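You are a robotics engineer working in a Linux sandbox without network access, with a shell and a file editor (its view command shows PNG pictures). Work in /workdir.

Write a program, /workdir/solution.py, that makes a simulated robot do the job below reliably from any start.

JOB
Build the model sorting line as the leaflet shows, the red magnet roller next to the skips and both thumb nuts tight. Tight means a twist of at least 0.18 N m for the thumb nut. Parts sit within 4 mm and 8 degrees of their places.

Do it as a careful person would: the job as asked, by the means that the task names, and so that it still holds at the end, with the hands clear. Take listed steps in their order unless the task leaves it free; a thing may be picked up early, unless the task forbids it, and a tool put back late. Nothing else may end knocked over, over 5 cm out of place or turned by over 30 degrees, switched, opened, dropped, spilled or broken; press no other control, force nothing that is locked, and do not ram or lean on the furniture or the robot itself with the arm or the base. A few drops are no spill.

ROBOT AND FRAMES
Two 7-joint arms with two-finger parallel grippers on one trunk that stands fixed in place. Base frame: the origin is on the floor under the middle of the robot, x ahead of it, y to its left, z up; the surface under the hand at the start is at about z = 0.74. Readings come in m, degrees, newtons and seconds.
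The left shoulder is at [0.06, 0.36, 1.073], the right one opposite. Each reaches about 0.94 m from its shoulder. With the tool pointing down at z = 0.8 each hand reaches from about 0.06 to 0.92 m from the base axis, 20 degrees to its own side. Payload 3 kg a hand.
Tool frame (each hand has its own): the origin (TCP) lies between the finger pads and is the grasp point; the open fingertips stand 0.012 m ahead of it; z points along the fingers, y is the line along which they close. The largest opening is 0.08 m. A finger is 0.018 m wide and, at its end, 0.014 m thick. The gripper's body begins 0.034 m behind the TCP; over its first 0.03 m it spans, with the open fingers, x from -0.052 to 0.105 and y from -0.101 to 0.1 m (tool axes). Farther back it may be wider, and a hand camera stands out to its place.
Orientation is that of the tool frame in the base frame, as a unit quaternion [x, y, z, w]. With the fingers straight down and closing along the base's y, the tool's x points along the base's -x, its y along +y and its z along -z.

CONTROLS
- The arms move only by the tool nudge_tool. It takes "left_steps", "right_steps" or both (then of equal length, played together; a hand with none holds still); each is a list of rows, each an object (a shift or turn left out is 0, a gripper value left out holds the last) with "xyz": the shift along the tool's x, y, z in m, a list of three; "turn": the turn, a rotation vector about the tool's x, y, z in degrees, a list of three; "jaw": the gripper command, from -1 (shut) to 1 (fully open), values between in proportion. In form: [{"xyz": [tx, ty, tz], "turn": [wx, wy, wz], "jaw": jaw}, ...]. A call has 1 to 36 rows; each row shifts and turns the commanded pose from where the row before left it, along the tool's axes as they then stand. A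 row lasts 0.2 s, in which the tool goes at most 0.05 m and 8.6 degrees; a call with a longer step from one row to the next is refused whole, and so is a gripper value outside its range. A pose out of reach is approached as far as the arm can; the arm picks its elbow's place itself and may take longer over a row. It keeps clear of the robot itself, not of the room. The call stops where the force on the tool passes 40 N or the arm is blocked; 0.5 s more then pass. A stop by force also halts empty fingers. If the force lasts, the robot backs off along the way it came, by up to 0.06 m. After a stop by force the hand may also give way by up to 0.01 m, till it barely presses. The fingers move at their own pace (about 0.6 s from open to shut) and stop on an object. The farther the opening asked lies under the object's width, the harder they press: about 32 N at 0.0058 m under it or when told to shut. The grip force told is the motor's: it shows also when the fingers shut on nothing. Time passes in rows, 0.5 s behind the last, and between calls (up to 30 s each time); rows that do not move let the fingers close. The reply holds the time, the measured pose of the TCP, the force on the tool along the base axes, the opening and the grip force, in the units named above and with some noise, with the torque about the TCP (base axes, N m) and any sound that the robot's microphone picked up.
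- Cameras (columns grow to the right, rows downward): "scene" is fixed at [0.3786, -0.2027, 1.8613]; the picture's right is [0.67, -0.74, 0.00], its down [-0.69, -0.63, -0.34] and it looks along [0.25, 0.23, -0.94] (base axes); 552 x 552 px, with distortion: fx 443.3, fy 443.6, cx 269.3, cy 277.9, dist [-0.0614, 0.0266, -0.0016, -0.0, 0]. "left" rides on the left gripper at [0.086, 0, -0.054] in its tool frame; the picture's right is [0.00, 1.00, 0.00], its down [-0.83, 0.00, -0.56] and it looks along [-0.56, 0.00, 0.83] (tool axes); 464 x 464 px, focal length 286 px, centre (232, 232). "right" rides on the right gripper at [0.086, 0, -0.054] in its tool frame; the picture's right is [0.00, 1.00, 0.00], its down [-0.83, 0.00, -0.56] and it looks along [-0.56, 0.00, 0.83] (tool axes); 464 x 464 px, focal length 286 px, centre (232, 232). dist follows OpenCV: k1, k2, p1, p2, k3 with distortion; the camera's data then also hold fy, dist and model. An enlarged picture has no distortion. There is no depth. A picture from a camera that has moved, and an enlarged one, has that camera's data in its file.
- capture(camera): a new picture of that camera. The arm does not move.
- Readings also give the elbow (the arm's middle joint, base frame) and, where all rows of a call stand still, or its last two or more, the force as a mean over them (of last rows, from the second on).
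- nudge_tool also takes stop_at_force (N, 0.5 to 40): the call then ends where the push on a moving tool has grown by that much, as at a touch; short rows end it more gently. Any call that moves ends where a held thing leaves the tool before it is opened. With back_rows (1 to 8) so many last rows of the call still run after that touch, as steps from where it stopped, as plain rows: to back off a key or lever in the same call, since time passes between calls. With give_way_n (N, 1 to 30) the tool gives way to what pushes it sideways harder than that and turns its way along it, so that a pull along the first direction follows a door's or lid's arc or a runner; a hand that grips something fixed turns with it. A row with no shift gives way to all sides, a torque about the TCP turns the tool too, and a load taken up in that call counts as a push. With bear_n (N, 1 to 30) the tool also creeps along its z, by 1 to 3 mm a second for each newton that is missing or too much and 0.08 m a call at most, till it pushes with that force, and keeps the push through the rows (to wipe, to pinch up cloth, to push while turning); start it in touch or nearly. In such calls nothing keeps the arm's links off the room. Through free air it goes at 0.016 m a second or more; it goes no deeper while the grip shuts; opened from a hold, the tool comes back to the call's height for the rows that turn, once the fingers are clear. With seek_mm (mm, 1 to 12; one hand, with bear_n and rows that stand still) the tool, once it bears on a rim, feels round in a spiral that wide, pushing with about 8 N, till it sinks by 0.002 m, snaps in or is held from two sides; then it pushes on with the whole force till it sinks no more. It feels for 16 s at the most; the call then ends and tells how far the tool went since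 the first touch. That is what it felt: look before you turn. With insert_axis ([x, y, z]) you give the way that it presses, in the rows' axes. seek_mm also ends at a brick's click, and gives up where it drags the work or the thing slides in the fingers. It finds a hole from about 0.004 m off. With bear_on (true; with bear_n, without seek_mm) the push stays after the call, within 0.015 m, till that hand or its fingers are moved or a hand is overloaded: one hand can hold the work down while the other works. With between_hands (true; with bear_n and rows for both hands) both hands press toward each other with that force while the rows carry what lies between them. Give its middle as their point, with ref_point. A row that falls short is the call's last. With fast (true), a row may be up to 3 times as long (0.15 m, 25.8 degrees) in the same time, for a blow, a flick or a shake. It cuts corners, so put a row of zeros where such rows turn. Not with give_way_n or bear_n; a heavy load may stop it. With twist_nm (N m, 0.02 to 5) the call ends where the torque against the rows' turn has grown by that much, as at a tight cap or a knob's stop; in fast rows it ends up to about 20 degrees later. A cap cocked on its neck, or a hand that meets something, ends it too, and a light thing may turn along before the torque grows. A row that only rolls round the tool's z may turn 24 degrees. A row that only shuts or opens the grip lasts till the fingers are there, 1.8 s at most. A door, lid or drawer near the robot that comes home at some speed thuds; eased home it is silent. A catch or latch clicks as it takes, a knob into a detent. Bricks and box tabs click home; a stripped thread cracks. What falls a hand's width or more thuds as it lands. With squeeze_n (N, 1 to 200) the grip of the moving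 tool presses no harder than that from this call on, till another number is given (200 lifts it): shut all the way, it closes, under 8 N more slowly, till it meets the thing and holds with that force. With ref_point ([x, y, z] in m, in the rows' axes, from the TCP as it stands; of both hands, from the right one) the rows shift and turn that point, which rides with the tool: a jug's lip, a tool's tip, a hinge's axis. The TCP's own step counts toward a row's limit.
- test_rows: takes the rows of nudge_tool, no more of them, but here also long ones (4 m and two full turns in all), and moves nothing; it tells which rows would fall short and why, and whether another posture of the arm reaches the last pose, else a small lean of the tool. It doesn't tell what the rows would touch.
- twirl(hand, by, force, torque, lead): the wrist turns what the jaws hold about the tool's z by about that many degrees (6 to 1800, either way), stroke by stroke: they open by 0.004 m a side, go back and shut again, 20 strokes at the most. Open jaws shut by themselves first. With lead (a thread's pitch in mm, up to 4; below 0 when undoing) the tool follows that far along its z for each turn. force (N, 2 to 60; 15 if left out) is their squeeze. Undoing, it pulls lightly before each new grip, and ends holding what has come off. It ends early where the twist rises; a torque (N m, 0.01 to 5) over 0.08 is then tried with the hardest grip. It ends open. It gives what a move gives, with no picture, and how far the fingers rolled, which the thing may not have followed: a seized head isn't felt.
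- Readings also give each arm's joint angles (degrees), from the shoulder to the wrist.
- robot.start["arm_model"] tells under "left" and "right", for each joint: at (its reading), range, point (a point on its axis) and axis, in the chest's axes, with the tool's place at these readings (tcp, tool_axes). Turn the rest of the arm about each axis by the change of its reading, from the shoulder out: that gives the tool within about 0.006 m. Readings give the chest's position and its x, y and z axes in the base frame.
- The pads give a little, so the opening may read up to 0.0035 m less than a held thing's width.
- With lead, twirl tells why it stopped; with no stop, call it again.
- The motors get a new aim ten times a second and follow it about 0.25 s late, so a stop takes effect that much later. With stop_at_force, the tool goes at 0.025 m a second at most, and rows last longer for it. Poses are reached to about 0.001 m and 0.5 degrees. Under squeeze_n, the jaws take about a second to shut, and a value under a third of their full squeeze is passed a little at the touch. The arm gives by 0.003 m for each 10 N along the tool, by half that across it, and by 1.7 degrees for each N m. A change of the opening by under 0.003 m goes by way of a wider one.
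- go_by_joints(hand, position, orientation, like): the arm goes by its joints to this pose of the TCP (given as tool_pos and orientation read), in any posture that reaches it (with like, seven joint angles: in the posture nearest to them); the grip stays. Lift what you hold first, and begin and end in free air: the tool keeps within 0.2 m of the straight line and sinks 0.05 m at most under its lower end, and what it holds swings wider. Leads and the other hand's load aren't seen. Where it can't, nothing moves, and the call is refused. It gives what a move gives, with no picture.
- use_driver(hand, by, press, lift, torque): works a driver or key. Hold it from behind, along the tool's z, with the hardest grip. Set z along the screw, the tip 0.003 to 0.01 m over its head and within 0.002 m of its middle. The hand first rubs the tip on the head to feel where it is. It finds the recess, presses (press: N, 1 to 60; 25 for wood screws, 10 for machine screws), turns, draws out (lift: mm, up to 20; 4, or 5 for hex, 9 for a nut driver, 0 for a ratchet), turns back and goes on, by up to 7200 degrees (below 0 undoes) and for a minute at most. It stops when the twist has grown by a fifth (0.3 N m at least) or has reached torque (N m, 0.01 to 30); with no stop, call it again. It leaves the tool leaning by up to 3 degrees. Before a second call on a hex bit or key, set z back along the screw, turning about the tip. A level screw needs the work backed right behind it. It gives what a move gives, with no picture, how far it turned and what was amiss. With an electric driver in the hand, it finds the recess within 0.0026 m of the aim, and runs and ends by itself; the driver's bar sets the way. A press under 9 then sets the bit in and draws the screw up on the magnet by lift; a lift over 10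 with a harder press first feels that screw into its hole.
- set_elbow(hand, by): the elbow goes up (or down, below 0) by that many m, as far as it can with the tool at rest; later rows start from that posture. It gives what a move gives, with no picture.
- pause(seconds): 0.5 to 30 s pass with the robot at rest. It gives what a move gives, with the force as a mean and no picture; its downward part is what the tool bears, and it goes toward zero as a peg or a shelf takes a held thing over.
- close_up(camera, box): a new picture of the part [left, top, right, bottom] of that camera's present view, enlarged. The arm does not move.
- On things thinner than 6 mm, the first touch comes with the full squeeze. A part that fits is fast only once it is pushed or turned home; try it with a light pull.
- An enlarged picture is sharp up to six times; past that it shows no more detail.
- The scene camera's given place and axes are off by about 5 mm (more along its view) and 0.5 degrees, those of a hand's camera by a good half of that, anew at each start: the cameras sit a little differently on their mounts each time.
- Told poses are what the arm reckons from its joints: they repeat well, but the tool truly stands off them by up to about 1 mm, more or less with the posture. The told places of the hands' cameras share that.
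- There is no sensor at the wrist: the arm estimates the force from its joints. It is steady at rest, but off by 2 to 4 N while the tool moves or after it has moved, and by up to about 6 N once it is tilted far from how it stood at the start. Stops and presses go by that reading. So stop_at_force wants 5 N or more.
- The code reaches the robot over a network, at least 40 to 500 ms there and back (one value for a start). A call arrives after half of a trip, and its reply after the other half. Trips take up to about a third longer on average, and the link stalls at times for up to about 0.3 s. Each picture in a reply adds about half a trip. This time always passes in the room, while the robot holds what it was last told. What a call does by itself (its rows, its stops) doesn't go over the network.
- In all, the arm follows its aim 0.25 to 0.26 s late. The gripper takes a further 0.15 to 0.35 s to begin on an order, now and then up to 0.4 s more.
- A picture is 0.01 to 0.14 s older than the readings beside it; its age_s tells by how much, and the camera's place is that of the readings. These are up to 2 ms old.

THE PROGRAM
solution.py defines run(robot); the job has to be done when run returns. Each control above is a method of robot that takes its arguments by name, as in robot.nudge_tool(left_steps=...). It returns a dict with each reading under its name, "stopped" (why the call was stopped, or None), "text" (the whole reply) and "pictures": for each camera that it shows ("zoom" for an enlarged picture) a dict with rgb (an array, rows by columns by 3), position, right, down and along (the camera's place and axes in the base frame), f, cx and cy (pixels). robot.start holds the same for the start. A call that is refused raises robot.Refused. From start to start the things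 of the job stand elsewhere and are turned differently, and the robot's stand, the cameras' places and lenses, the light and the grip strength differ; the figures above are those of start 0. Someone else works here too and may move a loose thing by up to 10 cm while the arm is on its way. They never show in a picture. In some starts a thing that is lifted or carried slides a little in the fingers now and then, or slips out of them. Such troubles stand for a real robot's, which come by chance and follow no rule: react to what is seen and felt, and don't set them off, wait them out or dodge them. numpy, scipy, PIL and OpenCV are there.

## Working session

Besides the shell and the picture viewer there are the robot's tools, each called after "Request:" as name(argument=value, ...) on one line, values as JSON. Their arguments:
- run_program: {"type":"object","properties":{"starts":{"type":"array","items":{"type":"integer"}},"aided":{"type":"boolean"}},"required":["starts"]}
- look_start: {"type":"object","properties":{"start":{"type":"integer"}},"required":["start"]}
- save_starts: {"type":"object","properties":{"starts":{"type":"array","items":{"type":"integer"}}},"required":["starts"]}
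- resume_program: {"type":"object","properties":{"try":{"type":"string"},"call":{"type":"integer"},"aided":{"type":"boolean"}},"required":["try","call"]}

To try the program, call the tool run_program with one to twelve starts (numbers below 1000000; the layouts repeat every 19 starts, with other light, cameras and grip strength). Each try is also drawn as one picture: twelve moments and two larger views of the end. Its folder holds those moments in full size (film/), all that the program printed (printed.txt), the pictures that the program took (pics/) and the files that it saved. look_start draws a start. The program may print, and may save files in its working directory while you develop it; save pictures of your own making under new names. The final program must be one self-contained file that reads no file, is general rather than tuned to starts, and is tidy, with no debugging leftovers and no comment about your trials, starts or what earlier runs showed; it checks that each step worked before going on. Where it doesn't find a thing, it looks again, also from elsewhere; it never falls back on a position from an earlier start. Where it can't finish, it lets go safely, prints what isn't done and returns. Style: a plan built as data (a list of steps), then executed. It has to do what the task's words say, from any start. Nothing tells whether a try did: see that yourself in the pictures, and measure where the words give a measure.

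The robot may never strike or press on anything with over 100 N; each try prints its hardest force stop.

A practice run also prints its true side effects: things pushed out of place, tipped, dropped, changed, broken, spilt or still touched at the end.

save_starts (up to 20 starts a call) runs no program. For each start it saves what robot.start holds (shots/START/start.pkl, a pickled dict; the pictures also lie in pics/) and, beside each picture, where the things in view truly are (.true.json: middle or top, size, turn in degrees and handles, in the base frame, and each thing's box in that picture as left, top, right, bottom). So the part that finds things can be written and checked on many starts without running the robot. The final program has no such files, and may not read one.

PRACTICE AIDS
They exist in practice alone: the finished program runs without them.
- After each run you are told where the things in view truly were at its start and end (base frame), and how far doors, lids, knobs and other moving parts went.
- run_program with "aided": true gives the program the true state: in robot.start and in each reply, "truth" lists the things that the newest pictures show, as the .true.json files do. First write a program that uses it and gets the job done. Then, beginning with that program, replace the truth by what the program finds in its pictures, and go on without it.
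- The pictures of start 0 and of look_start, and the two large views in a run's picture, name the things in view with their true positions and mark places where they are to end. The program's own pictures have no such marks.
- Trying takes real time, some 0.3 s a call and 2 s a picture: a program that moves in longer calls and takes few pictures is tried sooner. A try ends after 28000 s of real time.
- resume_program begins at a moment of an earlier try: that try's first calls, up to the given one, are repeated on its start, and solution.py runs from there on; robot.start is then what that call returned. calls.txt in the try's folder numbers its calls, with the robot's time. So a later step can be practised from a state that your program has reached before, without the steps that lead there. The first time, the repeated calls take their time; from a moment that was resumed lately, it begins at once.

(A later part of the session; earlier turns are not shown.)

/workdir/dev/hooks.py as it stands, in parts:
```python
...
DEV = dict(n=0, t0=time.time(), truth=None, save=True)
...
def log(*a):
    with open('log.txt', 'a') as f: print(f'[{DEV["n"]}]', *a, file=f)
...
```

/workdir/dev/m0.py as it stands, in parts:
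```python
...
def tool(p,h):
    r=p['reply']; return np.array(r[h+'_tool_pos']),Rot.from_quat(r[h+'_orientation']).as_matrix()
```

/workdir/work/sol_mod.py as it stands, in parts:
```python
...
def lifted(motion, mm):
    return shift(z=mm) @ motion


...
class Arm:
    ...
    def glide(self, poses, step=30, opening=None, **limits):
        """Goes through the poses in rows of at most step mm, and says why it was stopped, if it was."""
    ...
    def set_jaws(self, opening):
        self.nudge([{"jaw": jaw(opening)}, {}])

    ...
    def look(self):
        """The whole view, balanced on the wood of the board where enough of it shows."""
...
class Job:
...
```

```bash
cd /workdir && cat src/70_job.py
```

```text
# ---------------------------------------------------------------------------
# The job
# ---------------------------------------------------------------------------

class Step(NamedTuple):
    stage: int  # the leaflet's number
    action: str  # a method of Job
    kind: Kind
    where: str
    seat: np.ndarray  # the pose that the part is to have in the base's frame
    depth: float  # how far (mm) it goes down from where it meets its holder


NOTCH_SEAT = NOTCH_FLOOR - RECESS + 2.8
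NUT_SEAT, THREAD, PITCH = PILLAR_TOP + BRIDGE_TOP, 6.2, 1.0
TIGHT, CHECKED = 0.3, 0.22  # N m, the twist that a nut is given and the one that it has to bear afterward
ENDS = (("far", 1), ("near", -1))
PLAN = [
    *(Step(2, "fit", FRAME, f"in the {end} slot", shift(side * SLOT_X, SLOT_Y, -RECESS), RECESS) for end, side in ENDS),
    *(Step(3, "fit", kind, f"in notch {k + 1} from the skips", shift(0, SLOT_Y + (k - 2) * NOTCH_PITCH, NOTCH_SEAT),
           FRAME_TOP - NOTCH_FLOOR) for k, kind in enumerate([MAGNET_ROLLER] + 4 * [ROLLER])),
    Step(4, "fit", YELLOW_SKIP, "in the far pocket", shift(SKIP_X, SKIP_Y, -RECESS), RECESS),
    Step(4, "fit", GREEN_SKIP, "in the near pocket", shift(-SKIP_X, SKIP_Y, -RECESS), RECESS),
    Step(4, "fit", CHUTE, "in the square pocket", shift(0, CHUTE_Y, -RECESS), RECESS),
    *(Step(5, "fit", PILLAR, f"over the {end} stud", shift(side * STUD_X, STUD_Y, 0), STUD_TOP) for end, side in ENDS),
    Step(6, "fit", BRIDGE, "on the pillars", shift(0, STUD_Y, PILLAR_TOP), STUD_TOP - PILLAR_TOP),
    *(Step(7, "fit", NUT, f"on the {end} stud", shift(side * STUD_X, STUD_Y, NUT_SEAT + THREAD),
           STUD_TOP - NUT_SEAT - THREAD) for end, side in ENDS),
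    *(Step(7, "tighten", NUT, f"on the {end} stud", shift(side * STUD_X, STUD_Y, NUT_SEAT), THREAD) for end, side in ENDS),
]

FIRST_LOOKS = [(0.63, 0.0), (0.55, 0.0), (0.63, 0.15), (0.63, -0.15), (0.5, 0.25), (0.5, -0.25)]
SURVEY_SPOTS = [(70, 290), (40, -270), (150, -340), (140, -90), (-100, -300), (20, -450), (140, 130), (-130, 0),
                (-100, 300), (20, 480), (0, 0), (230, -300), (-250, -200), (-250, 200)]
SURVEY_ANGLES = [(12, 0), (8, 70), (8, -70), (-12, 0)]
AWKWARD = 4.0  # the cost of a move from which on it pays to make room for it
TRIES = 10


class Impasse(Exception):
    """The job cannot be finished."""


class Job:
    def __init__(self, robot):
        self.arms = [Arm(robot, "right"), Arm(robot, "left")]
        self.bench, self.level = Bench(), 0.748
        self.todo, self.setbacks, self.not_found = list(PLAN), [], 0

    def arm_for(self, point):
        return self.arms[int(point[1] > self.bench.base[1, 3] + 0.05)]

    def holder(self):
        return next((arm for arm in self.arms if arm.held), None)

    # -- getting about --------------------------------------------------------

    def travel(self, arm, goal, opening=None, within=4):
        for other in self.arms:
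            if other is not arm:
                self.park(other)
        arm.move(free_way(self.bench, arm, goal, max(arm.opening, opening or 0)), within, opening=opening)

    def park(self, arm):
        rest = pose((0.42, arm.side * 0.53, self.level + 0.26)) @ DOWN
        if gap(arm.tool, rest)[0] > 0.03:
            arm.move(free_way(self.bench, arm, rest, arm.opening), within=10, step=35)

    def face(self, arm, point, distance, pitch, yaw):
        """Points an open hand's camera at a point, more aslant if it is far off; says if that could be done."""
        for slant in (0, 12, 24, 36):
            tool = viewpoint(point, distance, pitch - slant, yaw)
            crowded = self.bench.base is not None and Obstacles(self.bench.standing()).clearance(
                [(HAND, tool), *fingers(tool, WIDEST)], 25 * MM) < 25 * MM
            if arm.strain(tool) < 1 and not crowded:
                with contextlib.suppress(Setback):
                    self.travel(arm, tool, WIDEST, within=10)
                    return True
        return False

    # -- finding things -------------------------------------------------------

    def get_bearings(self):
        """Finds the base with each camera, calibrates the camera on it, and makes the arms agree on it."""
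        first, second = self.arms
        if not self.find_base(first):
            raise Impasse("the base was not found")
        base = self.bench.base
        if not self.find_base(second):
            raise Impasse("the second camera did not find the base")
        second.offset = base[:3, 3] - self.bench.base[:3, 3]
        second.call("pause", seconds=0.5)
        self.bench.base = self.bench.first_base = base

    def find_base(self, arm):
        """Looks for the base from one spot after another, and says whether it was found."""
        bench, mount = self.bench, arm.mount
        for spot in ([] if bench.base is None else [bench.base[:2, 3]]) + FIRST_LOOKS:
            for _ in range(2):
                view = self.face(arm, (*spot, self.level), 0.31, 8, 0) and arm.look()
                rough = bench.find_base(view, self.level) if view else None
                if rough is None:
                    break
                if np.linalg.norm(rough[:2, 3] - spot) < 0.075:
                    fit = arm.calibrate(view, rough)
                    if fit.support > 0.83:
                        bench.base = bench.first_base = fit.place
                        self.level = moved(fit.place, Z * BOARD_TOP * MM)[2]
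                        return True
                    arm.mount = mount
                spot = rough[:2, 3]
        return False

    def survey(self, kinds, angles):
        """Looks from one spot after another, first where a part was last, until none of the kinds is lacking."""
        bench = self.bench
        for pitch, yaw in angles:
            last = [thing.middle for thing in bench.loose if thing.doubted and thing.kind in kinds]
            for point in last + [moved(bench.base, np.array([x, y, 0]) * MM) for x, y in SURVEY_SPOTS]:
                if not any(bench.lacking(kind) for kind in kinds):
                    return
                arm = self.arm_for(point)
                if self.face(arm, np.r_[point[:2], self.level + 0.015], 0.3, pitch, yaw):
                    bench.scan(arm)

    def look_closer(self, thing):
        arm = self.arm_for(thing.middle)
        if thing in self.bench.loose and any(self.face(arm, thing.middle, distance, 0, 0) for distance in (0.2, 0.26)):
            self.bench.examine(arm, thing)

    def take_stock(self, kind):
        """Looks for all that has gone missing, and at length for a kind of which none is at hand."""
        bench = self.bench
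        for thing in [thing for thing in bench.loose if thing.doubted]:
            self.look_closer(thing)
        if sum(map(bench.lacking, KIT)) > self.not_found:
            self.survey(KIT, SURVEY_ANGLES[:1])
        for angle in SURVEY_ANGLES[::-1]:
            if not bench.at_hand(kind):
                self.survey([kind], [angle])
        bench.loose = [thing for thing in bench.loose if not thing.doubted]
        self.not_found = sum(map(bench.lacking, KIT))
        if not bench.at_hand(kind):
            raise Impasse(f"no {kind.name} is to be found")

    # -- taking ---------------------------------------------------------------

    def choose(self, step):
        """The move that serves a step best. Where another part hinders it, that one is dealt with first."""
        bench, seat = self.bench, self.bench.base @ step.seat
        in_way = bench.in_way(step.kind, seat)
        things = [thing for thing in in_way if thing.kind is step.kind][:1] or bench.at_hand(step.kind)
        for thing in in_way:
            if thing not in things:
                self.make_room(thing, step)
                raise Setback(f"the {thing.kind.name} lies where the {step.kind.name} goes")
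        move = best_move(self.arms, bench, things, seat)
        if move is None or move.cost > AWKWARD:
            spots = [seat[:3, 3]] + [thing.middle for thing in things]
            near = {np.linalg.norm(other.middle - spots, axis=1).min(): other for other in bench.loose if other not in things}
            for other in (near[distance] for distance in sorted(near) if distance < 0.16):
                easier = best_move(self.arms, bench.without(other), things, seat)
                if easier and (move is None or easier.cost < move.cost - 2) and self.make_room(other, step):
                    raise Setback(f"the {other.kind.name} was in the way")
        if move is None:
            for thing in things:
                self.look_closer(thing)
            raise Setback(f"no {step.kind.name} can be taken")
        return move

    def make_room(self, thing, step):
        """Puts a part's own step first, if that belongs to the same stage, or the part aside; says if either can be."""
        for other in self.todo:
            if other.kind is thing.kind is not step.kind and other.stage == step.stage and len(self.setbacks) < 3:
                self.todo.insert(0, self.todo.pop(self.todo.index(other)))
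                return True
        for place in self.bench.spare_places(thing.kind, [Z, thing.place[2, :3]]):
            move = best_move(self.arms, self.bench, [thing], place)
            if move:
                self.take(move)
                self.put_down(move.arm, [place])
                return True
        return False

    def take(self, move):
        (arm, thing, grasp, _), bench, kind = move, self.bench, move.thing.kind
        for looks in range(4):
            stance = Site(bench, kind, thing.place, thing, margin=2).stance(arm, grasp)
            if stance is None:
                raise Setback(f"there is no room to take the {kind.name}")
            distance, angle = gap(arm.tool, way_out(stance.tool)[1])
            if looks and distance < 12 * MM and angle < 12:
                break
            self.travel(arm, way_out(stance.tool)[1], stance.opening)
            if not bench.examine(arm, thing):
                raise Setback(f"the {kind.name} is not where it was")
        else:
            raise Setback(f"the {kind.name} is seen in a new place at each look")
        arm.grip(stance.tool, stance.opening, grasp.width)
        bench.loose.remove(thing)
        arm.held = Held(kind, grasp)
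        arm.glide([lifted(arm.tool, mm) for mm in (3, 7, 12, 20, 35, 50)])
        arm.measure_held(arm.look(), bench.in_sight())

    def put_down(self, arm, places=()):
        """Sets the held part down at one of the places, or else wherever there is room."""
        bench, (kind, grasp) = self.bench, arm.held
        for place in itertools.chain(places, bench.spare_places(kind, kind.rests)):
            stance = Site(bench, kind, place, margin=1).stance(arm, grasp)
            if stance:
                self.travel(arm, lifted(stance.tool, 20))
                arm.glide([lifted(stance.tool, -8)], step=3, stop_at_force=6)
                (_, place), = arm.load()
                bench.loose.append(Thing(kind, place, doubted=True))
                arm.let_go(stance.opening)
                return
        raise Setback(f"there is no place to put the {kind.name} down")

    # -- setting in -----------------------------------------------------------

    def seating(self, arm, step, swing=180):
        kind, grasp = arm.held
        stance = Site(self.bench, kind, self.bench.base @ step.seat, margin=1).stance(arm, grasp, swing=swing)
        if stance is None:
            self.put_down(arm)
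            raise Setback(f"the {kind.name} sat wrong in the fingers")
        return stance

    def aim(self, arm, step):
        """Brings the part over its holder, measures both in one view, and returns the stance that seats it."""
        bench, astray = self.bench, "the base was not where it had been"
        self.travel(arm, lifted(self.seating(arm, step).tool, step.depth + 22))
        view = arm.look()
        arm.measure_held(view, bench.in_sight())
        holder = moved(bench.base @ lifted(step.seat, step.depth), step.kind.shape.corners * (1, 1, 0))
        if not bench.refit_base([view, arm.close_up(view, holder)], arm.load()) and astray not in self.setbacks:
            self.find_base(next(other for other in self.arms if other is not arm))
            raise Setback(astray)
        return self.seating(arm, step, swing=20)

    def lower(self, arm, step, stance):
        """Lowers the part into its holder, feeling for the way in where it is blocked."""
        def above_seat():
            (_, place), = arm.load()
            return (place[2, 3] - self.bench.base[2, 3] - step.seat[2, 3]) / MM

        def target(height):
            """The seating pose at a height, shifted so that the part's foot is right in spite of the wrist's lag."""
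            lag = (arm.tool[:3, :3] - stance.tool[:3, :3]) @ moved(inverse(stance.tool), stance.place[:3, 3])
            return pose(-lag * (1, 1, 0) / 2) @ lifted(stance.tool, height)

        arm.move([lifted(stance.tool, step.depth + 9)], step=10)
        arm.move([target(step.depth + 3)], within=1, step=3)
        for height, pace in [(step.depth - 7, 2), (6, 5)] * (step.depth > 15) + [(-1.5, 2)]:
            if above_seat() < height + 1:
                continue
            blocked = arm.glide([target(height)], step=pace, stop_at_force=8)
            for search in ({}, {"seek_mm": 3}, {}):
                if blocked and above_seat() > max(height, 0) + 2.2:
                    arm.press(8, **search)
            if above_seat() > max(height, 0) + 2.2:
                arm.glide([lifted(arm.tool, step.depth + 12 - above_seat())], step=5)
                raise Setback(f"the {step.kind.name} does not go in")

    def confirm(self, arm, step, thing):
        """Checks by eye that the part stays in its seat with the hand clear."""
        bench, kind, place = self.bench, step.kind, thing.place
        starts = [kind.nearest_twin(place, bench.base @ step.seat), place, lifted(place, 4)]
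        fit = bench.sight(arm.look(), kind, starts, thing)
        thing.place, thing.doubted = fit.place, fit.support < WELL_SEEN
        if not bench.adopt(kind, step.seat):
            raise Setback(f"the {kind.name} is not seen {step.where}")

    # -- the plan's actions ---------------------------------------------------

    def fit(self, step):
        bench, arm = self.bench, self.holder()
        if arm and (arm.held.kind is not step.kind or len(self.setbacks) % 4 == 3):
            self.put_down(arm)
        if self.holder() is None:
            self.take_stock(step.kind)
            if bench.adopt(step.kind, step.seat):
                return
            self.take(self.choose(step))
        arm = self.holder()
        stance = self.aim(arm, step)
        self.lower(arm, step, stance)
        (_, place), = arm.load()
        bench.loose.append(Thing(step.kind, place, doubted=True))
        arm.let_go(stance.opening)
        self.confirm(arm, step, bench.loose[-1])

    def tighten(self, step):
        """Runs a nut down its stud, and checks that it ends on the bridge and bears the twist."""
        def height():
            seat = bench.base @ step.seat
            starts = [lifted(seat, mm) @ turn(Z, yaw) for mm in (0, THREAD / 2, THREAD) for yaw in (0, 15)]
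            fit = bench.without(nut).sight(arm.look(), NUT, starts)
            if fit.support < WELL_SEEN:
                raise Setback(f"the {NUT.name} is not seen {step.where}")
            return float(np.clip((fit.place[2, 3] - seat[2, 3]) / MM, 0, THREAD))

        def grip_at(mm):
            tools = lifted(bench.base @ step.seat, mm) @ NUT.twins @ grasp.tool
            return min(tools, key=lambda tool: abs(arm.posture(tool)[1]))

        bench, arm = self.bench, self.arms[len(self.setbacks) // 2 % 2]
        grasp = min(NUT.grasps, key=lambda grasp: grasp.cost)
        opening = grasp.width + 11 * MM
        nut = min(bench.built, key=lambda part: gap(part.seat, step.seat)[0])
        self.travel(arm, way_out(grip_at(THREAD))[1], opening)
        bench.refit_base([arm.look()])
        above = height()
        arm.grip(grip_at(above), opening, grasp.width)
        try:
            tight = arm.screw(above + 1.5, PITCH, TIGHT, CHECKED)
        finally:
            arm.let_go(opening)
        if height() > 2 or not tight:
            raise Setback(f"the {NUT.name} {step.where} is not tight")
        nut.seat = step.seat

    # -- running the plan -----------------------------------------------------

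    def work(self):
        """Does the steps in turn, trying again after a setback."""
        while self.todo:
            step = self.todo[0]
            try:
                getattr(self, step.action)(step)
                self.todo, self.setbacks = self.todo[1:], []
            except Setback as setback:
                print(f"Setback: {setback}")
                self.setbacks.append(str(setback))
                self.note_losses()
                if len(self.setbacks) >= TRIES:
                    raise Impasse(setback) from setback

    def note_losses(self):
        """Expects a part that left the fingers on the ground below."""
        for arm in self.arms:
            if arm.lost:
                (kind, place), arm.lost = arm.lost, None
                spot = self.bench.floor_under(moved(place, kind.shape.centre))
                self.bench.loose.append(Thing(kind, kind.resting(pose(rotation=place[:3, :3]), spot), doubted=True))

    def finish(self):
        """Puts down what is still held, and takes the hands away."""
        for arm in sorted(self.arms, key=lambda arm: arm.held is None):
            with contextlib.suppress(Setback):
                if arm.held:
                    self.put_down(arm)
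                self.park(arm)


def run(robot):
    job = Job(robot)
    try:
        job.get_bearings()
        job.work()
    except (Impasse, Setback) as reason:
        print(f"Stopped: {reason}")
    finally:
        job.finish()
    for step in job.todo:
        print(f"Not done: {step.action} the {step.kind.name} {step.where}")
```

```bash
cd /workdir && cat dev/hooks.py dev/ed.py dev/hv.py dev/t_plan.py dev/mkstates.py mk.sh dev/t_det.py
```

```text
# ======== development hooks (not part of the final program) ========
import pickle, time, traceback, os
np.set_printoptions(precision=2, suppress=True, linewidth=200)
DEV = dict(n=0, t0=time.time(), truth=None, save=True)
def tw(T):
    t = to_twist(T); return np.r_[t[:3] * 1e3, np.degrees(t[3:])].round(2)
def log(*a):
    with open('log.txt', 'a') as f: print(f'[{DEV["n"]}]', *a, file=f)
def wrap(obj, name):
    def deco(f):
        old = getattr(obj, name)
        setattr(obj, name, lambda *a, **k: f(old, *a, **k))
    return deco
@wrap(View, '__init__')
def _(old, s, picture, arm, gain):
    old(s, picture, arm, gain); s.rgb = np.asarray(picture['rgb']); s.pic = picture; s.opening = arm.opening; s.gain = gain
def overlay(view, items, others=()):
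    im = view.rgb[:, :, ::-1].copy()
    for shape, place in items:
        e = Edges(shape, place, view, [o for o in others if o[1] is not place])
        if not len(e.points): continue
        e.search(place, 0.7 * MM); m = e.misses(place)
        for (u, v), t, mm, ps in zip(view.project(moved(place, e.points))[0], e.trust, m, e.pixel_size):
            c = (0, 255, 0) if t > 0.3 and abs(mm) < ps + 0.25 * MM else ((0, 0, 255) if t <= 0.3 else (255, 0, 255))
            cv2.circle(im, (int(round(u * 4)), int(round(v * 4))), 4, c, -1, shift=2)
    return im[::-1, ::-1].copy()
def snap(tag, view, items, others=()):
    os.makedirs('dbg', exist_ok=True); DEV['k'] = DEV.get('k', 0) + 1
    name = f'dbg/{DEV["k"]:03d}_{DEV["n"]}_{tag}'
    cv2.imwrite(name + '.jpg', overlay(view, items, others), [cv2.IMWRITE_JPEG_QUALITY, 88])
    return name
def dump(name, view, **extra):
    pickle.dump(dict(pic={k: view.pic[k] for k in ('rgb', 'f', 'cx', 'cy')}, tool=view.tool, opening=view.opening, gain=view.gain, mount=view.arm.mount, **extra), open(name + '.pkl', 'wb'))
def state(bench):
    return dict(base=bench.base, built=[(p.kind.name, p.seat) for p in bench.built], loose=[(t.kind.name, t.place, t.doubted) for t in bench.loose])
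class Counting:
    def __init__(s, robot): s._r = robot; s.start = robot.start; s.Refused = robot.Refused
    def __getattr__(s, name):
        f = getattr(s._r, name)
        def g(**k):
            DEV['n'] += 1
            if DEV['n'] > DEV.get('cap', 750): raise KeyboardInterrupt('cap')
            r = f(**k); DEV['reply'] = r; DEV['time'] = r.get('time_s', DEV.get('time'))
            if r.get('truth'): DEV['truth'] = r['truth']
            txt = r.get('text', '')
            if name in ('twirl',) or 'sound' in txt.lower() or 'heard' in txt.lower():
                log('  reply', name, {a: b for a, b in k.items() if 'steps' not in a}, '|', r.get('stopped'), '|', ' '.join(l for l in txt.splitlines() if not l.startswith(('left_', 'right_', 'chest', 'time_s')))[:400])
            return r
        return g
LAST = {}
_fit = fit_shape
def fit_shape(shape, place, views, firm, others=(), *a, **k):
    f = _fit(shape, place, views, firm, others, *a, **k); LAST.update(fit=f, views=views, shape=shape, others=others, start=place); return f
@wrap(Arm, 'calibrate')
def _(old, s, view, base):
    b = old(s, view, base); log(s.name, 'mount', tw(inverse(NOMINAL_MOUNT) @ s.mount), 'base', tw(b.place), round(b.support, 2)); snap('calib', view, [(BASE, b.place)]); return b
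@wrap(Bench, 'scan')
def _(old, s, arm):
    before = {id(t): t.doubted for t in s.loose}; st = state(s); t0 = time.process_time(); n0 = DEV['n']
    v = old(s, arm)
    ch = [('+' if id(t) not in before else '?') + f'{t.kind.name} {moved(inverse(s.base), t.middle) * 1e3} tilt {angle_between(t.place[:3, 2], Z):.0f}' for t in s.loose if before.get(id(t)) != t.doubted]
    if ch or DEV['n'] - n0 > 1:
        log('scan', arm.name, f'{time.process_time() - t0:.1f}s {DEV["n"] - n0} pics', '; '.join(ch))
        dump(snap('scan', v, [(t.kind.shape, t.place) for t in s.loose], s.in_sight()), v, state=st)
    return v
@wrap(Bench, 'make_out')
def _(old, s, view, guesses):
    before = list(s.loose); n0 = DEV['n']; st = state(s); others = s.in_sight(); old(s, view, guesses)
    new = [t for t in s.loose if t not in before]
    if DEV['n'] > n0:
        v = LAST['views'][0]
        dump(snap('found' if new else 'reject', v, [(t.kind.shape, t.place) for t in new] or [(LAST['shape'], LAST['fit'].place)], others), v, state=st, guesses=[(k.name, p) for k, p in guesses])
@wrap(Bench, 'examine')
def _(old, s, arm, thing):
    p = thing.place; LAST.clear()
    DEV['examining'] = True
    try: return old(s, arm, thing)
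    finally: DEV['examining'] = False
@wrap(Arm, 'measure_held')
def _(old, s, view, others):
    g = s.held.grasp.tool; kind = s.held.kind
    try: old(s, view, others)
    finally:
        v = LAST['views'][0]; (shape, place), = s.load()
        f = _fit(shape, place, [v], firmness(.001, .001), others, (0.5,))
        log('held', kind.name, 'change(tool)', tw(inverse(s.held.grasp.tool) @ g), 'support', round(f.support, 2), 'opening', s.opening)
        dump(snap('held', v, [(shape, place)], others), v, grasp=g, kind=kind.name, state=state(DEV['job'].bench))
@wrap(Bench, 'refit_base')
def _(old, s, views, others=()):
    b = s.base
    try: return old(s, views, others)
    finally:
        log('base', tw(inverse(s.first_base) @ LAST['fit'].place), 'support', round(LAST['fit'].support, 2))
        for v in {id(v): v for v in views}.values(): dump(snap('base', v, [(LAST['shape'], LAST['fit'].place)], LAST['others']), v, state=state(s), first=s.first_base, before=b, held=v.arm.held and (v.arm.held.kind.name, v.arm.held.grasp.tool))
@wrap(Bench, 'sight')
def _(old, s, view, kind, starts, thing=None):
    f = old(s, view, kind, starts, thing); v = LAST['views'][0]; tag = 'examine' if DEV.get('examining') else 'sight'
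    log(tag, kind.name, 'off', (moved(f.place, kind.shape.centre) - moved(starts[0], kind.shape.centre)) * 1e3, round(kind.off_seat(f.place, starts[0])[1], 1), 'support', round(f.support, 2))
    dump(snap(tag, v, [(kind.shape, f.place)], s.in_sight(thing)), v, state=state(s), starts=starts, place=starts[0], kind=kind.name)
    return f
@wrap(Arm, 'press')
def _(old, s, force, **k):
    t = s.tool; r = old(s, force, **k); log('  press', k, (s.tool[:3, 3] - t[:3, 3]) * 1e3, s.force, (r or '')[30:70]); return r
@wrap(Arm, 'glide')
def _(old, s, poses, step=30, opening=None, **limits):
    f0 = s.force; r = old(s, poses, step, opening, **limits)
    if limits or DEV.get('verbose'): log('  glide off', (s.tool[:3, 3] - poses[-1][:3, 3]) * 1e3, tw(s.tool @ inverse(poses[-1]))[3:], 'dF', s.force - f0, (r or '')[:17])
    return r
@wrap(Arm, 'move')
def _(old, s, poses, within=2.0, *a, **k):
    n0 = DEV['n']; old(s, poses, within, *a, **k)
    if within <= 1: log('  move', DEV['n'] - n0, 'calls off', (s.tool[:3, 3] - poses[-1][:3, 3]) * 1e3, tw(s.tool @ inverse(poses[-1]))[3:])
@wrap(Job, '__init__')
def _(old, s, robot):
    DEV['job'] = s; old(s, Counting(robot))
@wrap(Job, 'take')
def _(old, s, move):
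    arm, thing, grasp, cost = move
    log('TAKE', arm.name, thing.kind.name, moved(inverse(s.bench.base), thing.middle) * 1e3, 'grasp', grasp.tool[:3, 3] * 1e3, 'x', grasp.tool[:3, 0], 'z', grasp.tool[:3, 2], f'cost {cost:.1f} cpu {time.process_time():.0f} real {time.time() - DEV["t0"]:.0f} sim {DEV["time"]}')
    return old(s, move)
_sb = Setback.__init__
def _init(s, *a): log('SETBACK', *a); Exception.__init__(s, *a)
Setback.__init__ = _init
_run = run
def run(robot):
    try: (globals().get('dev_run') or _run)(robot)
    except (Exception, KeyboardInterrupt): log(traceback.format_exc()[-900:])
    log('END', 'todo', len(DEV['job'].todo) if 'job' in DEV else '', 'sim', DEV.get('time'), f'cpu {time.process_time():.0f} real {time.time() - DEV["t0"]:.0f}')
def sub(path, old, new):
    path='/workdir/src/'+path if not path.startswith(('/', 'dev')) else path
    s=open(path).read(); assert s.count(old)==1, (path, old, s.count(old)); open(path,'w').write(s.replace(old,new))
G,SH,V,A,B,P,J='10_geometry.py 20_shapes.py 30_vision.py 40_arm.py 50_bench.py 60_planner.py 70_job.py'.split()
from dv import *
KINDS={k.name:k for k in KIT}
class A: pass
def load(path):
    d=pickle.load(open(path,'rb')); a=A(); a.tool,a.opening,a.mount=d['tool'],d['opening'],d['mount']
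    v=View(d['pic'],a,d['gain']); v.rgb=np.asarray(d['pic']['rgb']); B=Bench(); st=d['state']; B.base=st['base']
    B.built=[Built(KINDS[k],s) for k,s in st['built']]
    for k,p,db in st['loose']: t=Thing(KINDS[k],p); t.doubted=db; B.loose.append(t)
    return d,v,B
from hv import *
import glob,time
from multiprocessing import Pool
class R:
    def __init__(s,n): s.start=pickle.load(open(f'/workdir/shots/{n}/start.pkl','rb'))
ST=pickle.load(open('/workdir/work/states.pkl','rb'))
def bench(n):
    st=ST[n]; B=Bench(); B.base=B.first_base=st['base']; B.loose=[Thing(KINDS[k],p) for k,p,_ in st['loose']]; return B
def one(n):
    job=Job(R(n)); job.bench=B=bench(n); out=[]; t=time.time()
    for i,st in enumerate(PLAN[:15]):
        goal=Site(B,st.kind,B.base@st.seat); best=best_move(job.arms,B,B.at_hand(st.kind),B.base@st.seat)
        if best is None:
            thing=B.at_hand(st.kind)[0]; out.append(f'  {i} {st.kind.name} NONE at {thing.middle} up {thing.place[2,:3]}')
        else:
            arm,thing,g,_=best; take=Site(B,st.kind,thing.place,thing).stance(arm,g); leave=goal.stance(arm,g)
            if take.cost+leave.cost+g.cost>VERB:
                out.append(f'  {i} {st.kind.name} {arm.name} at {g.tool[:3,3]*1e3} z {g.tool[:3,2].round(1)} w{g.width*1e3:.0f} take {take.cost:.1f} tilt {angle_between(take.tool[:3,2],-Z):.0f} str {arm.strain(take.tool):.1f} o{take.opening*1e3:.0f} | leave {leave.cost:.1f} tilt {angle_between(leave.tool[:3,2],-Z):.0f} o{leave.opening*1e3:.0f}')
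        B.loose.remove(thing); B.built.append(Built(st.kind,st.seat))
    return f'layout {n} {time.time()-t:.0f}s\n'+'\n'.join(out)
VERB=float(os.environ.get('VERB',2.5))
if __name__=='__main__':
    for t in Pool(2).imap(one,list(map(int,sys.argv[1:])) or sorted(ST)): print(t,flush=True)
"""collect one surveyed state per layout -> work/states.pkl"""
from hv import *
import glob,os,re
import t_det
path='/workdir/work/states.pkl'; ST=pickle.load(open(path,'rb')) if os.path.exists(path) else {}
for r in sorted(glob.glob('/workdir/runs/02[2-9]_start*')+glob.glob('/workdir/runs/03*_start*')):
    n=int(r.split('start')[1])%19
    fs=sorted(glob.glob(r+'/dbg/*_examine.pkl'))
    if fs and n not in ST:
        st=pickle.load(open(fs[0],'rb'))['state']
        if len(st['loose'])==15: ST[n]=st
for n in t_det.DATA:
    if n%19 not in ST:
        B=Bench(); B.base=t_det.DATA[n]['base']
        for a in t_det.stations(n): B.scan(a)
        if len(B.loose)==15: ST[n%19]=dict(base=B.base,built=[],loose=[(t.kind.name,t.place,False) for t in B.loose])
pickle.dump(ST,open(path,'wb')); print(sorted(ST))
#!/bin/bash
# mk.sh [extra dev files]: builds solution.py with hooks; "mk.sh final" builds it without
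cd /workdir
if [ "$1" = final ]; then cat src/[0-9]*.py > solution.py; else cat src/[0-9]*.py dev/hooks.py "$@" > solution.py; fi
python3 -m py_compile solution.py
from dv import *
import time
L=pickle.load(open('/workdir/work/layouts.pkl','rb')); DATA=pickle.load(open('/workdir/work/survey.pkl','rb'))
NAME={'side frame':FRAME,'roller':ROLLER,'magnet roller':MAGNET_ROLLER,'yellow skip':YELLOW_SKIP,'green skip':GREEN_SKIP,'feed chute':CHUTE,'pillar':PILLAR,'camera bridge':BRIDGE,'thumb nut':NUT}
class R:
    def __init__(s,st): s.start=st; s.zooms=0
    def set(s,st):
        s.st=st; s.big=np.zeros((464*3,464*3,3),np.float32); g=np.asarray(st['pic']['rgb'],np.float32)
        for (l,t,r,b),p in st['tiles']:
            im=cv2.resize(np.asarray(p['rgb'],np.float32),((r-l)*3,(b-t)*3),interpolation=cv2.INTER_CUBIC)
            s.big[t*3:b*3,l*3:r*3]=im*g[t:b,l:r].mean()/im.mean()
    def capture(s,camera): return dict(pictures={camera:s.st['pic']})
    def close_up(s,camera,box):
        l,t,r,b=box; s.zooms+=1; k=464/(r-l); p=s.st['pic']
        im=cv2.resize(s.big[t*3:b*3,l*3:r*3],(464,464),interpolation=cv2.INTER_CUBIC if k>3 else cv2.INTER_AREA)
        return dict(pictures=dict(zoom=dict(rgb=np.clip(im,0,255).astype(np.uint8),f=p['f']*k,cx=(p['cx']-l)*k,cy=(p['cy']-t)*k)))
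_v=View.__init__
def vi(s,p,a,g): _v(s,p,a,g); s.rgb=np.asarray(p['rgb'])
View.__init__=vi
def stations(n):
    s=pickle.load(open(f'/workdir/shots/{n%19}/start.pkl','rb')); r=R(s); arms={h:Arm(r,h) for h in ('right','left')}
    for st in DATA[n]['stations']:
        a=arms[st['hand']]; a.tool,a.mount,a.opening,a.gain=st['tool'],st['mount'],st['opening'],st['gain']; r.set(st); yield a
def desc(n,th):
    d,tt=min(((np.linalg.norm(th.middle-x['centre']),x) for x in L[n%19][1] if NAME.get(x['name']) is th.kind),key=lambda x:x[0],default=(9,None))
    return f"{th.kind.name[:3]}{th.kind.name.split()[-1][:3]} {d*1e3:.0f}/{angle_between(th.place[:3,2],Z):.0f}"
def one(n):
    B=Bench(); B.base=DATA[n]['base']; out=[]; ims=[]
    for k,a in enumerate(stations(n)):
        before={id(t):t.doubted for t in B.loose}; keep=list(B.loose); t=time.process_time(); z=a.robot.zooms; v=B.scan(a)
        new=[('+' if id(t) not in before else '?')+desc(n,t) for t in B.loose if before.get(id(t))!=t.doubted]
        new=[x for x in new if not (x[0]=='+' and x[4:7] in ('rol','fra') and int(x.split()[1].split('/')[0])<4)]
        out.append(f'  {k} {time.process_time()-t:.0f}s z{a.robot.zooms-z} '+' '.join(new))
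        ims.append(overlay(v,[(th.kind.shape,th.place) for th in B.loose]))
    return f'{n}'+''.join(out)+'  LACK '+' '.join(k.name for k in KIT if B.lacking(k)),ims
if __name__=='__main__':
    from multiprocessing import Pool
    ns=list(map(int,sys.argv[1:])) or list(DATA); allims=[]
    for txt,ims in Pool(2).imap(one,ns): print(txt,flush=True); allims+=ims[1:4]
    montage(allims,3)
```

```bash
cd /workdir && ls runs | tail -15; grep -n -A60 "TAKE.*feed chute" runs/023_start59/log.txt | cut -c1-220 | head -90
```

```text
022_start47
022_start48
022_start49
023_start50
023_start51
023_start52
023_start53
023_start54
023_start55
023_start56
023_start58
023_start59
023_start66
023_start67
023_start68
91:[238] TAKE right feed chute [ 257.63 -307.09   26.53] grasp [-23.  -2.  74.] x [-1.  0.  0.] z [ 0.  0. -1.] cost 2.7 cpu 57 real 697 sim 350.9
92-[241] examine feed chute off [-2.7  -0.03 -0.02] 0.6 support 1.0
93-[244]   glide off [ 0.17 -0.01 -0.22] [ 0.02 -0.1   0.07] dF [ 1.  -0.5  0.2] 
94-[248] SETBACK the fingers did not close on the part
95:[248] TAKE right feed chute [ 254.93 -307.12   26.5 ] grasp [-23.  -2.  74.] x [-1.  0.  0.] z [ 0.  0. -1.] cost 2.7 cpu 58 real 714 sim 366.3
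96-[251] examine feed chute off [ 0.12 -0.23 -0.04] 0.4 support 0.08
97-[252] SETBACK the feed chute is not where it was
98-[252] TAKE right pillar [ 164.54 -291.28   27.62] grasp [ 0.  0. 81.] x [0. 1. 0.] z [ 0.  0. -1.] cost 0.1 cpu 61 real 727 sim 367.6
99-[255] examine pillar off [ 0.02 -0.56 -0.16] 0.3 support 1.0
100-[258]   glide off [-0.34 -0.31 -0.62] [-0.01  0.26  0.04] dF [ 0.9 -1.6 -1.5] 
101-[262] held pillar change(tool) [-0.46 -0.01 -0.27 -0.57 -0.48  0.1 ] support 0.99 opening 0.0194
102-[264]   glide off [0.9  0.8  7.24] [-0.01 -0.02 -0.21] dF [0.7 1.1 0.1] stopped in row 10
103-[267] SETBACK the pillar was in the way
104-[269] scan right 0.2s 1 pics ?pillar [-148.83 -119.97   19.58] tilt 0
105-[270] examine pillar off [-1.22 -0.01 -0.37] 0.3 support 0.99
106-[270] TAKE right pillar [ 165.56 -351.51   27.51] grasp [ 0.  0. 81.] x [0. 1. 0.] z [ 0.  0. -1.] cost 0.1 cpu 63 real 770 sim 394.8
107-[273] examine pillar off [-0.39 -0.05 -0.16] 0.4 support 1.0
108-[276]   glide off [-0.13  0.45  0.08] [ 0.18  0.1  -0.26] dF [0.8 0.3 1.6] 
109-[280] held pillar change(tool) [ 0.1   0.01  0.45  0.43 -0.16 -0.1 ] support 0.99 opening 0.0191
110-[282]   glide off [0.16 0.56 8.17] [0.03 0.21 0.  ] dF [-0.5 -1.9  0.5] stopped in row 9 
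111-[285] SETBACK the pillar was in the way
112-[289] examine pillar off [-0.32  2.44 -0.31] 0.4 support 1.0
113:[289] TAKE right feed chute [ 272.81 -288.5    26.41] grasp [-23.  -2.  74.] x [-1.  0.  0.] z [ 0.  0. -1.] cost 3.5 cpu 64 real 824 sim 435.1
114-[293] examine feed chute off [ 0.02  0.24 -0.35] 0.1 support 0.95
115-[296]   glide off [-0.01 -0.19 -0.09] [ 0.04 -0.01 -0.06] dF [ 0.7 -0.1 -0.2] 
116-[300] SETBACK the fingers did not close on the part
117:[300] TAKE right feed chute [ 272.82 -288.26   26.41] grasp [-23.  -2.  74.] x [-1.  0.  0.] z [ 0.  0. -1.] cost 3.5 cpu 65 real 849 sim 457.4
118-[303] examine feed chute off [-0.29  0.21 -0.06] 0.0 support 0.96
119-[306]   glide off [ 0.39 -0.9   0.04] [-0.27 -0.15  0.49] dF [ 1.1 -0.1 -0.6] 
120-[310] SETBACK the fingers did not close on the part
121:[310] TAKE right feed chute [ 272.54 -288.06   26.39] grasp [-23.  -2.  74.] x [-1.  0.  0.] z [ 0.  0. -1.] cost 3.5 cpu 65 real 864 sim 469.8
122-[313] examine feed chute off [-0.11 -0.05  0.14] 0.3 support 0.92
123-[316]   glide off [ 0.21 -0.21 -0.05] [ 0.07  0.21 -0.29] dF [-0.5  0.1  1.7] 
124-[320] SETBACK the fingers did not close on the part
125:[320] TAKE right feed chute [ 272.43 -288.11   26.53] grasp [-23.  -2.  74.] x [-1.  0.  0.] z [ 0.  0. -1.] cost 3.5 cpu 66 real 880 sim 482.2
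126-[323] examine feed chute off [ 0.35 -0.19 -0.09] 0.3 support 0.93
127-[326]   glide off [-1.1   0.43  0.05] [ 0.23  0.27 -0.05] dF [ 0.6  2.9 -2.3] 
128-[330] SETBACK the fingers did not close on the part
129:[330] TAKE right feed chute [ 272.78 -288.29   26.44] grasp [-23.  -2.  74.] x [-1.  0.  0.] z [ 0.  0. -1.] cost 3.5 cpu 67 real 899 sim 495.2
130-[333] examine feed chute off [-0.07 -0.01 -0.19] 0.1 support 0.95
131-[336]   glide off [ 0.32 -0.06  0.17] [-0.13  0.13 -0.08] dF [-0.8  0.3  0.3] 
132-[340] SETBACK the fingers did not close on the part
133:[340] TAKE right feed chute [ 272.72 -288.3    26.38] grasp [-23.  -2.  74.] x [-1.  0.  0.] z [ 0.  0. -1.] cost 3.5 cpu 68 real 916 sim 507.4
134-[343] examine feed chute off [ 0.1  -0.3  -0.15] 0.1 support 0.97
135-[346]   glide off [-0.09  0.88  0.21] [ 0.3  -0.28  0.01] dF [-0.3 -0.5  0.6] 
136-[350] SETBACK the fingers did not close on the part
137-[351] END todo 8 sim 525.3 cpu 68 real 937
```

```bash
cd /workdir && head -40 runs/023_start59/calls.txt | cut -c1-250; sed -n 236,262p runs/023_start59/calls.txt | cut -c1-300; ls runs/023_start59 runs/023_start59/dbg | tail -60
```

```text
1 3.4 s nudge_tool
2 6.0 s nudge_tool
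3 6.2 s capture
4 7.4 s close_up
5 7.6 s close_up
6 7.8 s close_up
7 8.0 s close_up
8 14.0 s nudge_tool
9 19.4 s nudge_tool
10 19.5 s capture
11 20.4 s close_up
12 20.6 s close_up
13 20.7 s close_up
14 20.9 s close_up
15 22.4 s pause
16 26.2 s nudge_tool
17 26.3 s capture
18 27.0 s close_up
19 27.6 s close_up
20 28.2 s close_up
21 29.9 s close_up
22 30.7 s close_up
23 31.5 s close_up
24 32.0 s close_up
25 32.6 s close_up
26 33.2 s close_up
27 37.8 s nudge_tool
28 41.6 s nudge_tool
29 41.7 s capture
30 42.6 s close_up
31 43.5 s close_up
32 45.0 s close_up
33 45.7 s close_up
34 46.0 s close_up
35 46.9 s close_up
36 47.6 s close_up
37 48.3 s close_up
38 52.6 s nudge_tool
39 58.1 s nudge_tool
40 58.2 s capture
236 350.9 s nudge_tool
237 351.0 s capture
238 351.4 s close_up
239 355.3 s nudge_tool
240 355.4 s capture
241 355.8 s close_up
242 357.4 s nudge_tool
243 358.4 s nudge_tool
244 360.3 s nudge_tool
245 362.1 s nudge_tool
246 363.7 s nudge_tool
247 365.1 s nudge_tool
248 366.3 s nudge_tool
249 367.6 s nudge_tool
250 367.7 s capture
251 368.1 s close_up
252 370.0 s close_up
253 373.4 s nudge_tool
254 373.5 s capture
255 373.9 s close_up
256 375.4 s nudge_tool
257 376.4 s nudge_tool
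258 378.3 s nudge_tool
259 379.7 s nudge_tool
260 381.8 s nudge_tool
261 381.9 s capture
262 382.2 s close_up
063_193_held.jpg
063_193_held.pkl
064_196_held.jpg
064_196_held.pkl
065_197_base.jpg
065_197_base.pkl
066_197_base.jpg
066_197_base.pkl
067_205_sight.jpg
067_205_sight.pkl
068_208_examine.jpg
068_208_examine.pkl
069_216_found.jpg
069_216_found.pkl
070_216_scan.jpg
070_216_scan.pkl
071_219_examine.jpg
071_219_examine.pkl
072_226_held.jpg
072_226_held.pkl
073_229_held.jpg
073_229_held.pkl
074_230_base.jpg
074_230_base.pkl
075_230_base.jpg
075_230_base.pkl
076_238_sight.jpg
076_238_sight.pkl
077_241_examine.jpg
077_241_examine.pkl
078_251_examine.jpg
078_251_examine.pkl
079_252_found.jpg
079_252_found.pkl
080_255_examine.jpg
080_255_examine.pkl
081_262_held.jpg
081_262_held.pkl
082_269_scan.jpg
082_269_scan.pkl
083_270_examine.jpg
083_270_examine.pkl
084_273_examine.jpg
084_273_examine.pkl
085_280_held.jpg
085_280_held.pkl
086_289_examine.jpg
086_289_examine.pkl
087_293_examine.jpg
087_293_examine.pkl
088_303_examine.jpg
088_303_examine.pkl
089_313_examine.jpg
089_313_examine.pkl
090_323_examine.jpg
090_323_examine.pkl
091_333_examine.jpg
091_333_examine.pkl
092_343_examine.jpg
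092_343_examine.pkl
```

```bash
cd /workdir && D=runs/023_start59/dbg; python3 dev/mj.py 3 1 $D/077_241_examine.jpg $D/078_251_examine.jpg $D/079_252_found.jpg $D/086_289_examine.jpg $D/087_293_examine.jpg $D/088_303_examine.jpg; cat dev/mj.py; ls runs/023_start59 runs/023_start59/film; cat runs/023_start59/printed.txt | tail
```

```text
import sys,cv2,numpy as np,os
cols=int(sys.argv[1]); sc=float(sys.argv[2]); ims=[]
for f in [f for f in sys.argv[3:] if f[-3:] in ('jpg','png')]:
    im=cv2.imread(f); im=cv2.resize(im,None,fx=sc,fy=sc,interpolation=cv2.INTER_AREA if sc<1 else cv2.INTER_CUBIC)
    cv2.putText(im,os.path.basename(f)[:-4],(2,12),0,.45,(255,0,0),1); ims.append(im)
while len(ims)%cols: ims.append(np.zeros_like(ims[0]))
cv2.imwrite('/workdir/work/a.png',np.vstack([np.hstack(ims[i:i+cols]) for i in range(0,len(ims),cols)]))
runs/023_start59:
calls.txt
dbg
film
film.png
log.txt
pics
printed.txt
solution.py

runs/023_start59/film:
00_0s.png
01_26s.png
02_53s.png
03_79s.png
04_107s.png
05_141s.png
06_171s.png
07_223s.png
08_278s.png
09_351s.png
10_435s.png
11_525s.png
Setback: the fingers did not close on the part
Stopped: the fingers did not close on the part
Not done: fit the feed chute in the square pocket
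Not done: fit the pillar over the far stud
Not done: fit the pillar over the near stud
Not done: fit the camera bridge on the pillars
Not done: fit the thumb nut on the far stud
Not done: fit the thumb nut on the near stud
Not done: tighten the thumb nut on the far stud
Not done: tighten the thumb nut on the near stud
```

View /workdir/work/a.png

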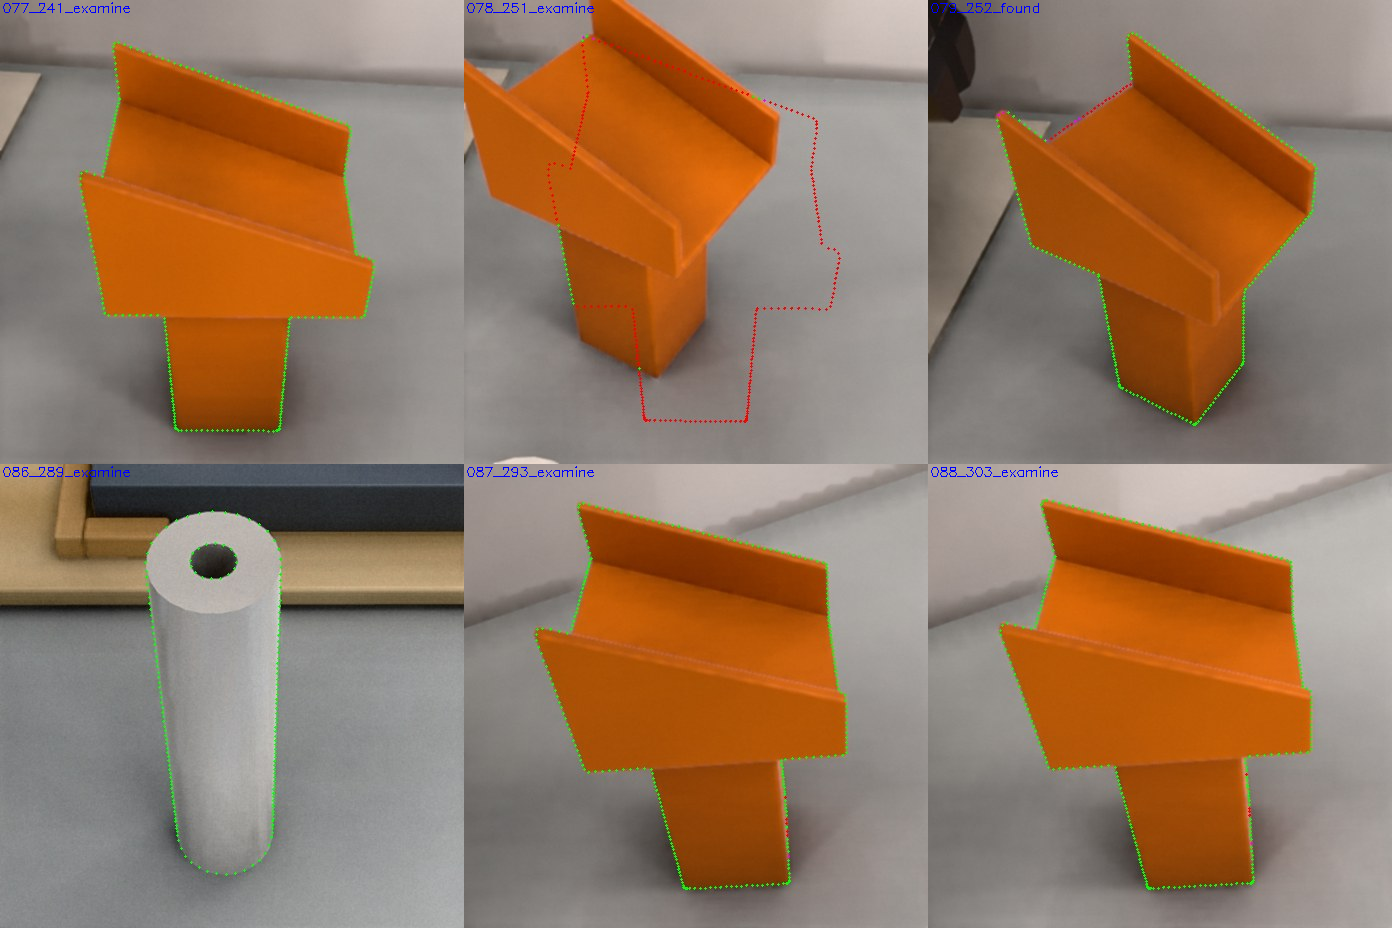

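```bash
cd /workdir && cat dev/r_x.py dev/r_data.py dev/r_survey.py dev/dv.py; sed -n 290,302p runs/023_start59/calls.txt; ls work
```

```text
def dev_run(robot):
    job = Job(robot); arm = job.arms[0]
    def truth(tag):
        r = job.arms[0].robot.capture(camera='right')
        log(tag, [t for t in r['truth'] if 'nut' in str(t.get('name')) or 'board' in str(t.get('name')) or 'bridge' in str(t.get('name'))])
    truth('start')
    for tq in (0.3, 0.4, 0.5, 0.7, 1.0):
        r = arm.call('twirl', hand='right', by=120, lead=1, torque=tq); log(tq, arm.tool[:3, 3] * 1e3, arm.roll); truth(tq)
def dev_run(robot):
    job = Job(robot); job.get_bearings(); b = job.bench; out = []
    for k, (x, y) in enumerate(SURVEY_SPOTS[:5]):
        point = moved(b.base, np.array([x, y, 0]) * MM); arm = job.arms[int(y > 50)]
        if not job.face(arm, np.r_[point[:2], job.level + 0.015], 0.3, 12, 0): continue
        v = arm.look(); tiles = []
        for r in range(3):
            for c in range(3):
                bx = [c * 154, r * 154, c * 154 + 156, r * 154 + 156]
                p = robot.close_up(camera=arm.name, box=bx)['pictures']['zoom']
                tiles.append((bx, {q: p[q] for q in ('rgb', 'f', 'cx', 'cy')}))
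        out.append(dict(hand=arm.name, pic={q: v.pic[q] for q in ('rgb', 'f', 'cx', 'cy')}, tiles=tiles, tool=arm.tool, opening=arm.opening, mount=arm.mount, gain=arm.gain))
    pickle.dump(dict(base=b.base, stations=out), open('data.pkl', 'wb'))
def dev_run(robot):
    job = Job(robot); job.get_bearings(); job.survey(KIT, rounds=1)
    log('lacking', {k.name: job.bench.lacking(k) for k in KIT if job.bench.lacking(k)})
    pickle.dump(state(job.bench), open('state.pkl', 'wb'))
"""offline helpers"""
import glob,pickle,sys,os
import numpy as np,cv2
np.set_printoptions(precision=3,suppress=True,linewidth=200)
_src=''.join(open(f).read() for f in sorted(glob.glob('/workdir/src/[0-9]*.py')))
open('/workdir/work/sol_mod.py','w').write(_src)
sys.path.insert(0,'/workdir/work')
from sol_mod import *
import sol_mod as S
_a=np.radians(34.22)
NOM=pose((0.086,0,-0.0537),np.array([[0,1,0],[-np.cos(_a),0,-np.sin(_a)],[-np.sin(_a),0,np.cos(_a)]]).T)
class FakeArm:
    def __init__(s): s.mount=NOM.copy(); s.tool=np.eye(4); s.opening=0.08
def told(p): return pose(p['position'],np.array([unit(p['right']),unit(p['down']),unit(p['along'])]).T)
def loadview(path,arm,h='right'):
    p=pickle.load(open(path+'.pkl','rb')); r=p.get('reply',{})
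    if h+'_tool_pos' in r:
        arm.tool=pose(r[h+'_tool_pos'],Rotation.from_quat(r[h+'_orientation']).as_matrix()); arm.opening=r[h+'_opening']
    else: arm.tool=told(p)@inverse(NOM)
    return mkview(p,arm)
def mkview(p,arm,gain=1):
    v=View(p,arm,gain); v.rgb=np.asarray(p['rgb']); v.opening=arm.opening; return v
def overlay(view,items,scale=1,reach=0.7,others=()):
    im=cv2.resize(view.rgb[:,:,::-1],None,fx=scale,fy=scale,interpolation=cv2.INTER_CUBIC)
    for shape,place in items:
        e=Edges(shape,place,view,others)
        if not len(e.points): continue
        e.search(place,reach*MM); m=e.misses(place)
        px=view.project(moved(place,e.points))[0]
        for (u,v),t,mm,ps in zip(px,e.trust,m,e.pixel_size):
            c=(0,255,0) if t>0.3 and abs(mm)<ps+0.25*MM else ((0,0,255) if t<=0.3 else (255,0,255))
            cv2.circle(im,(int(round(((u+.5)*scale-.5)*4)),int(round(((v+.5)*scale-.5)*4))),4,c,-1,shift=2)
    return im[::-1,::-1].copy()
def montage(ims,cols,out='/workdir/work/a.png'):
    ims=list(ims)
    while len(ims)%cols: ims.append(np.zeros_like(ims[0]))
    cv2.imwrite(out,np.vstack([np.hstack(ims[i:i+cols]) for i in range(0,len(ims),cols)]))
def tw(T):
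    t=to_twist(T); return np.r_[t[:3]*1e3,np.degrees(t[3:])].round(2)
290 440.7 s nudge_tool
291 446.3 s nudge_tool
292 446.4 s capture
293 446.8 s close_up
294 448.4 s nudge_tool
295 449.4 s nudge_tool
296 451.2 s nudge_tool
297 453.0 s nudge_tool
298 454.8 s nudge_tool
299 456.2 s nudge_tool
300 457.4 s nudge_tool
301 458.8 s nudge_tool
302 458.9 s capture
a.png
b.png
layouts.pkl
scenes0.png
scenes1.png
scenes2.png
scenes3.png
sol_mod.py
src_022
states.pkl
survey.pkl
```

```bash
cd /workdir && cat > dev/r_x.py <<'E'
def dev_run(robot):
    print(list(robot.start.keys()))
    job = Job(robot); arm = job.arms[0]
    log('open', arm.opening, arm.tool[:3,3])
    arm.set_jaws(0); log('closed', arm.opening, DEV['reply']['right_grip_force'], arm.force)
    v = arm.look(); cv2.imwrite('closed.png', v.rgb[::-1, ::-1, ::-1])
    arm.glide([lifted(arm.tool, mm) for mm in (3, 7, 12, 20, 35, 50)]); log('lifted', arm.opening, DEV['reply']['right_grip_force'], arm.force)
    v = arm.look(); cv2.imwrite('lifted.png', v.rgb[::-1, ::-1, ::-1])
    arm.glide([lifted(arm.tool, -49)], step=5); arm.set_jaws(0.08)
E
./mk.sh dev/r_x.py
```

```text
(no output)
```

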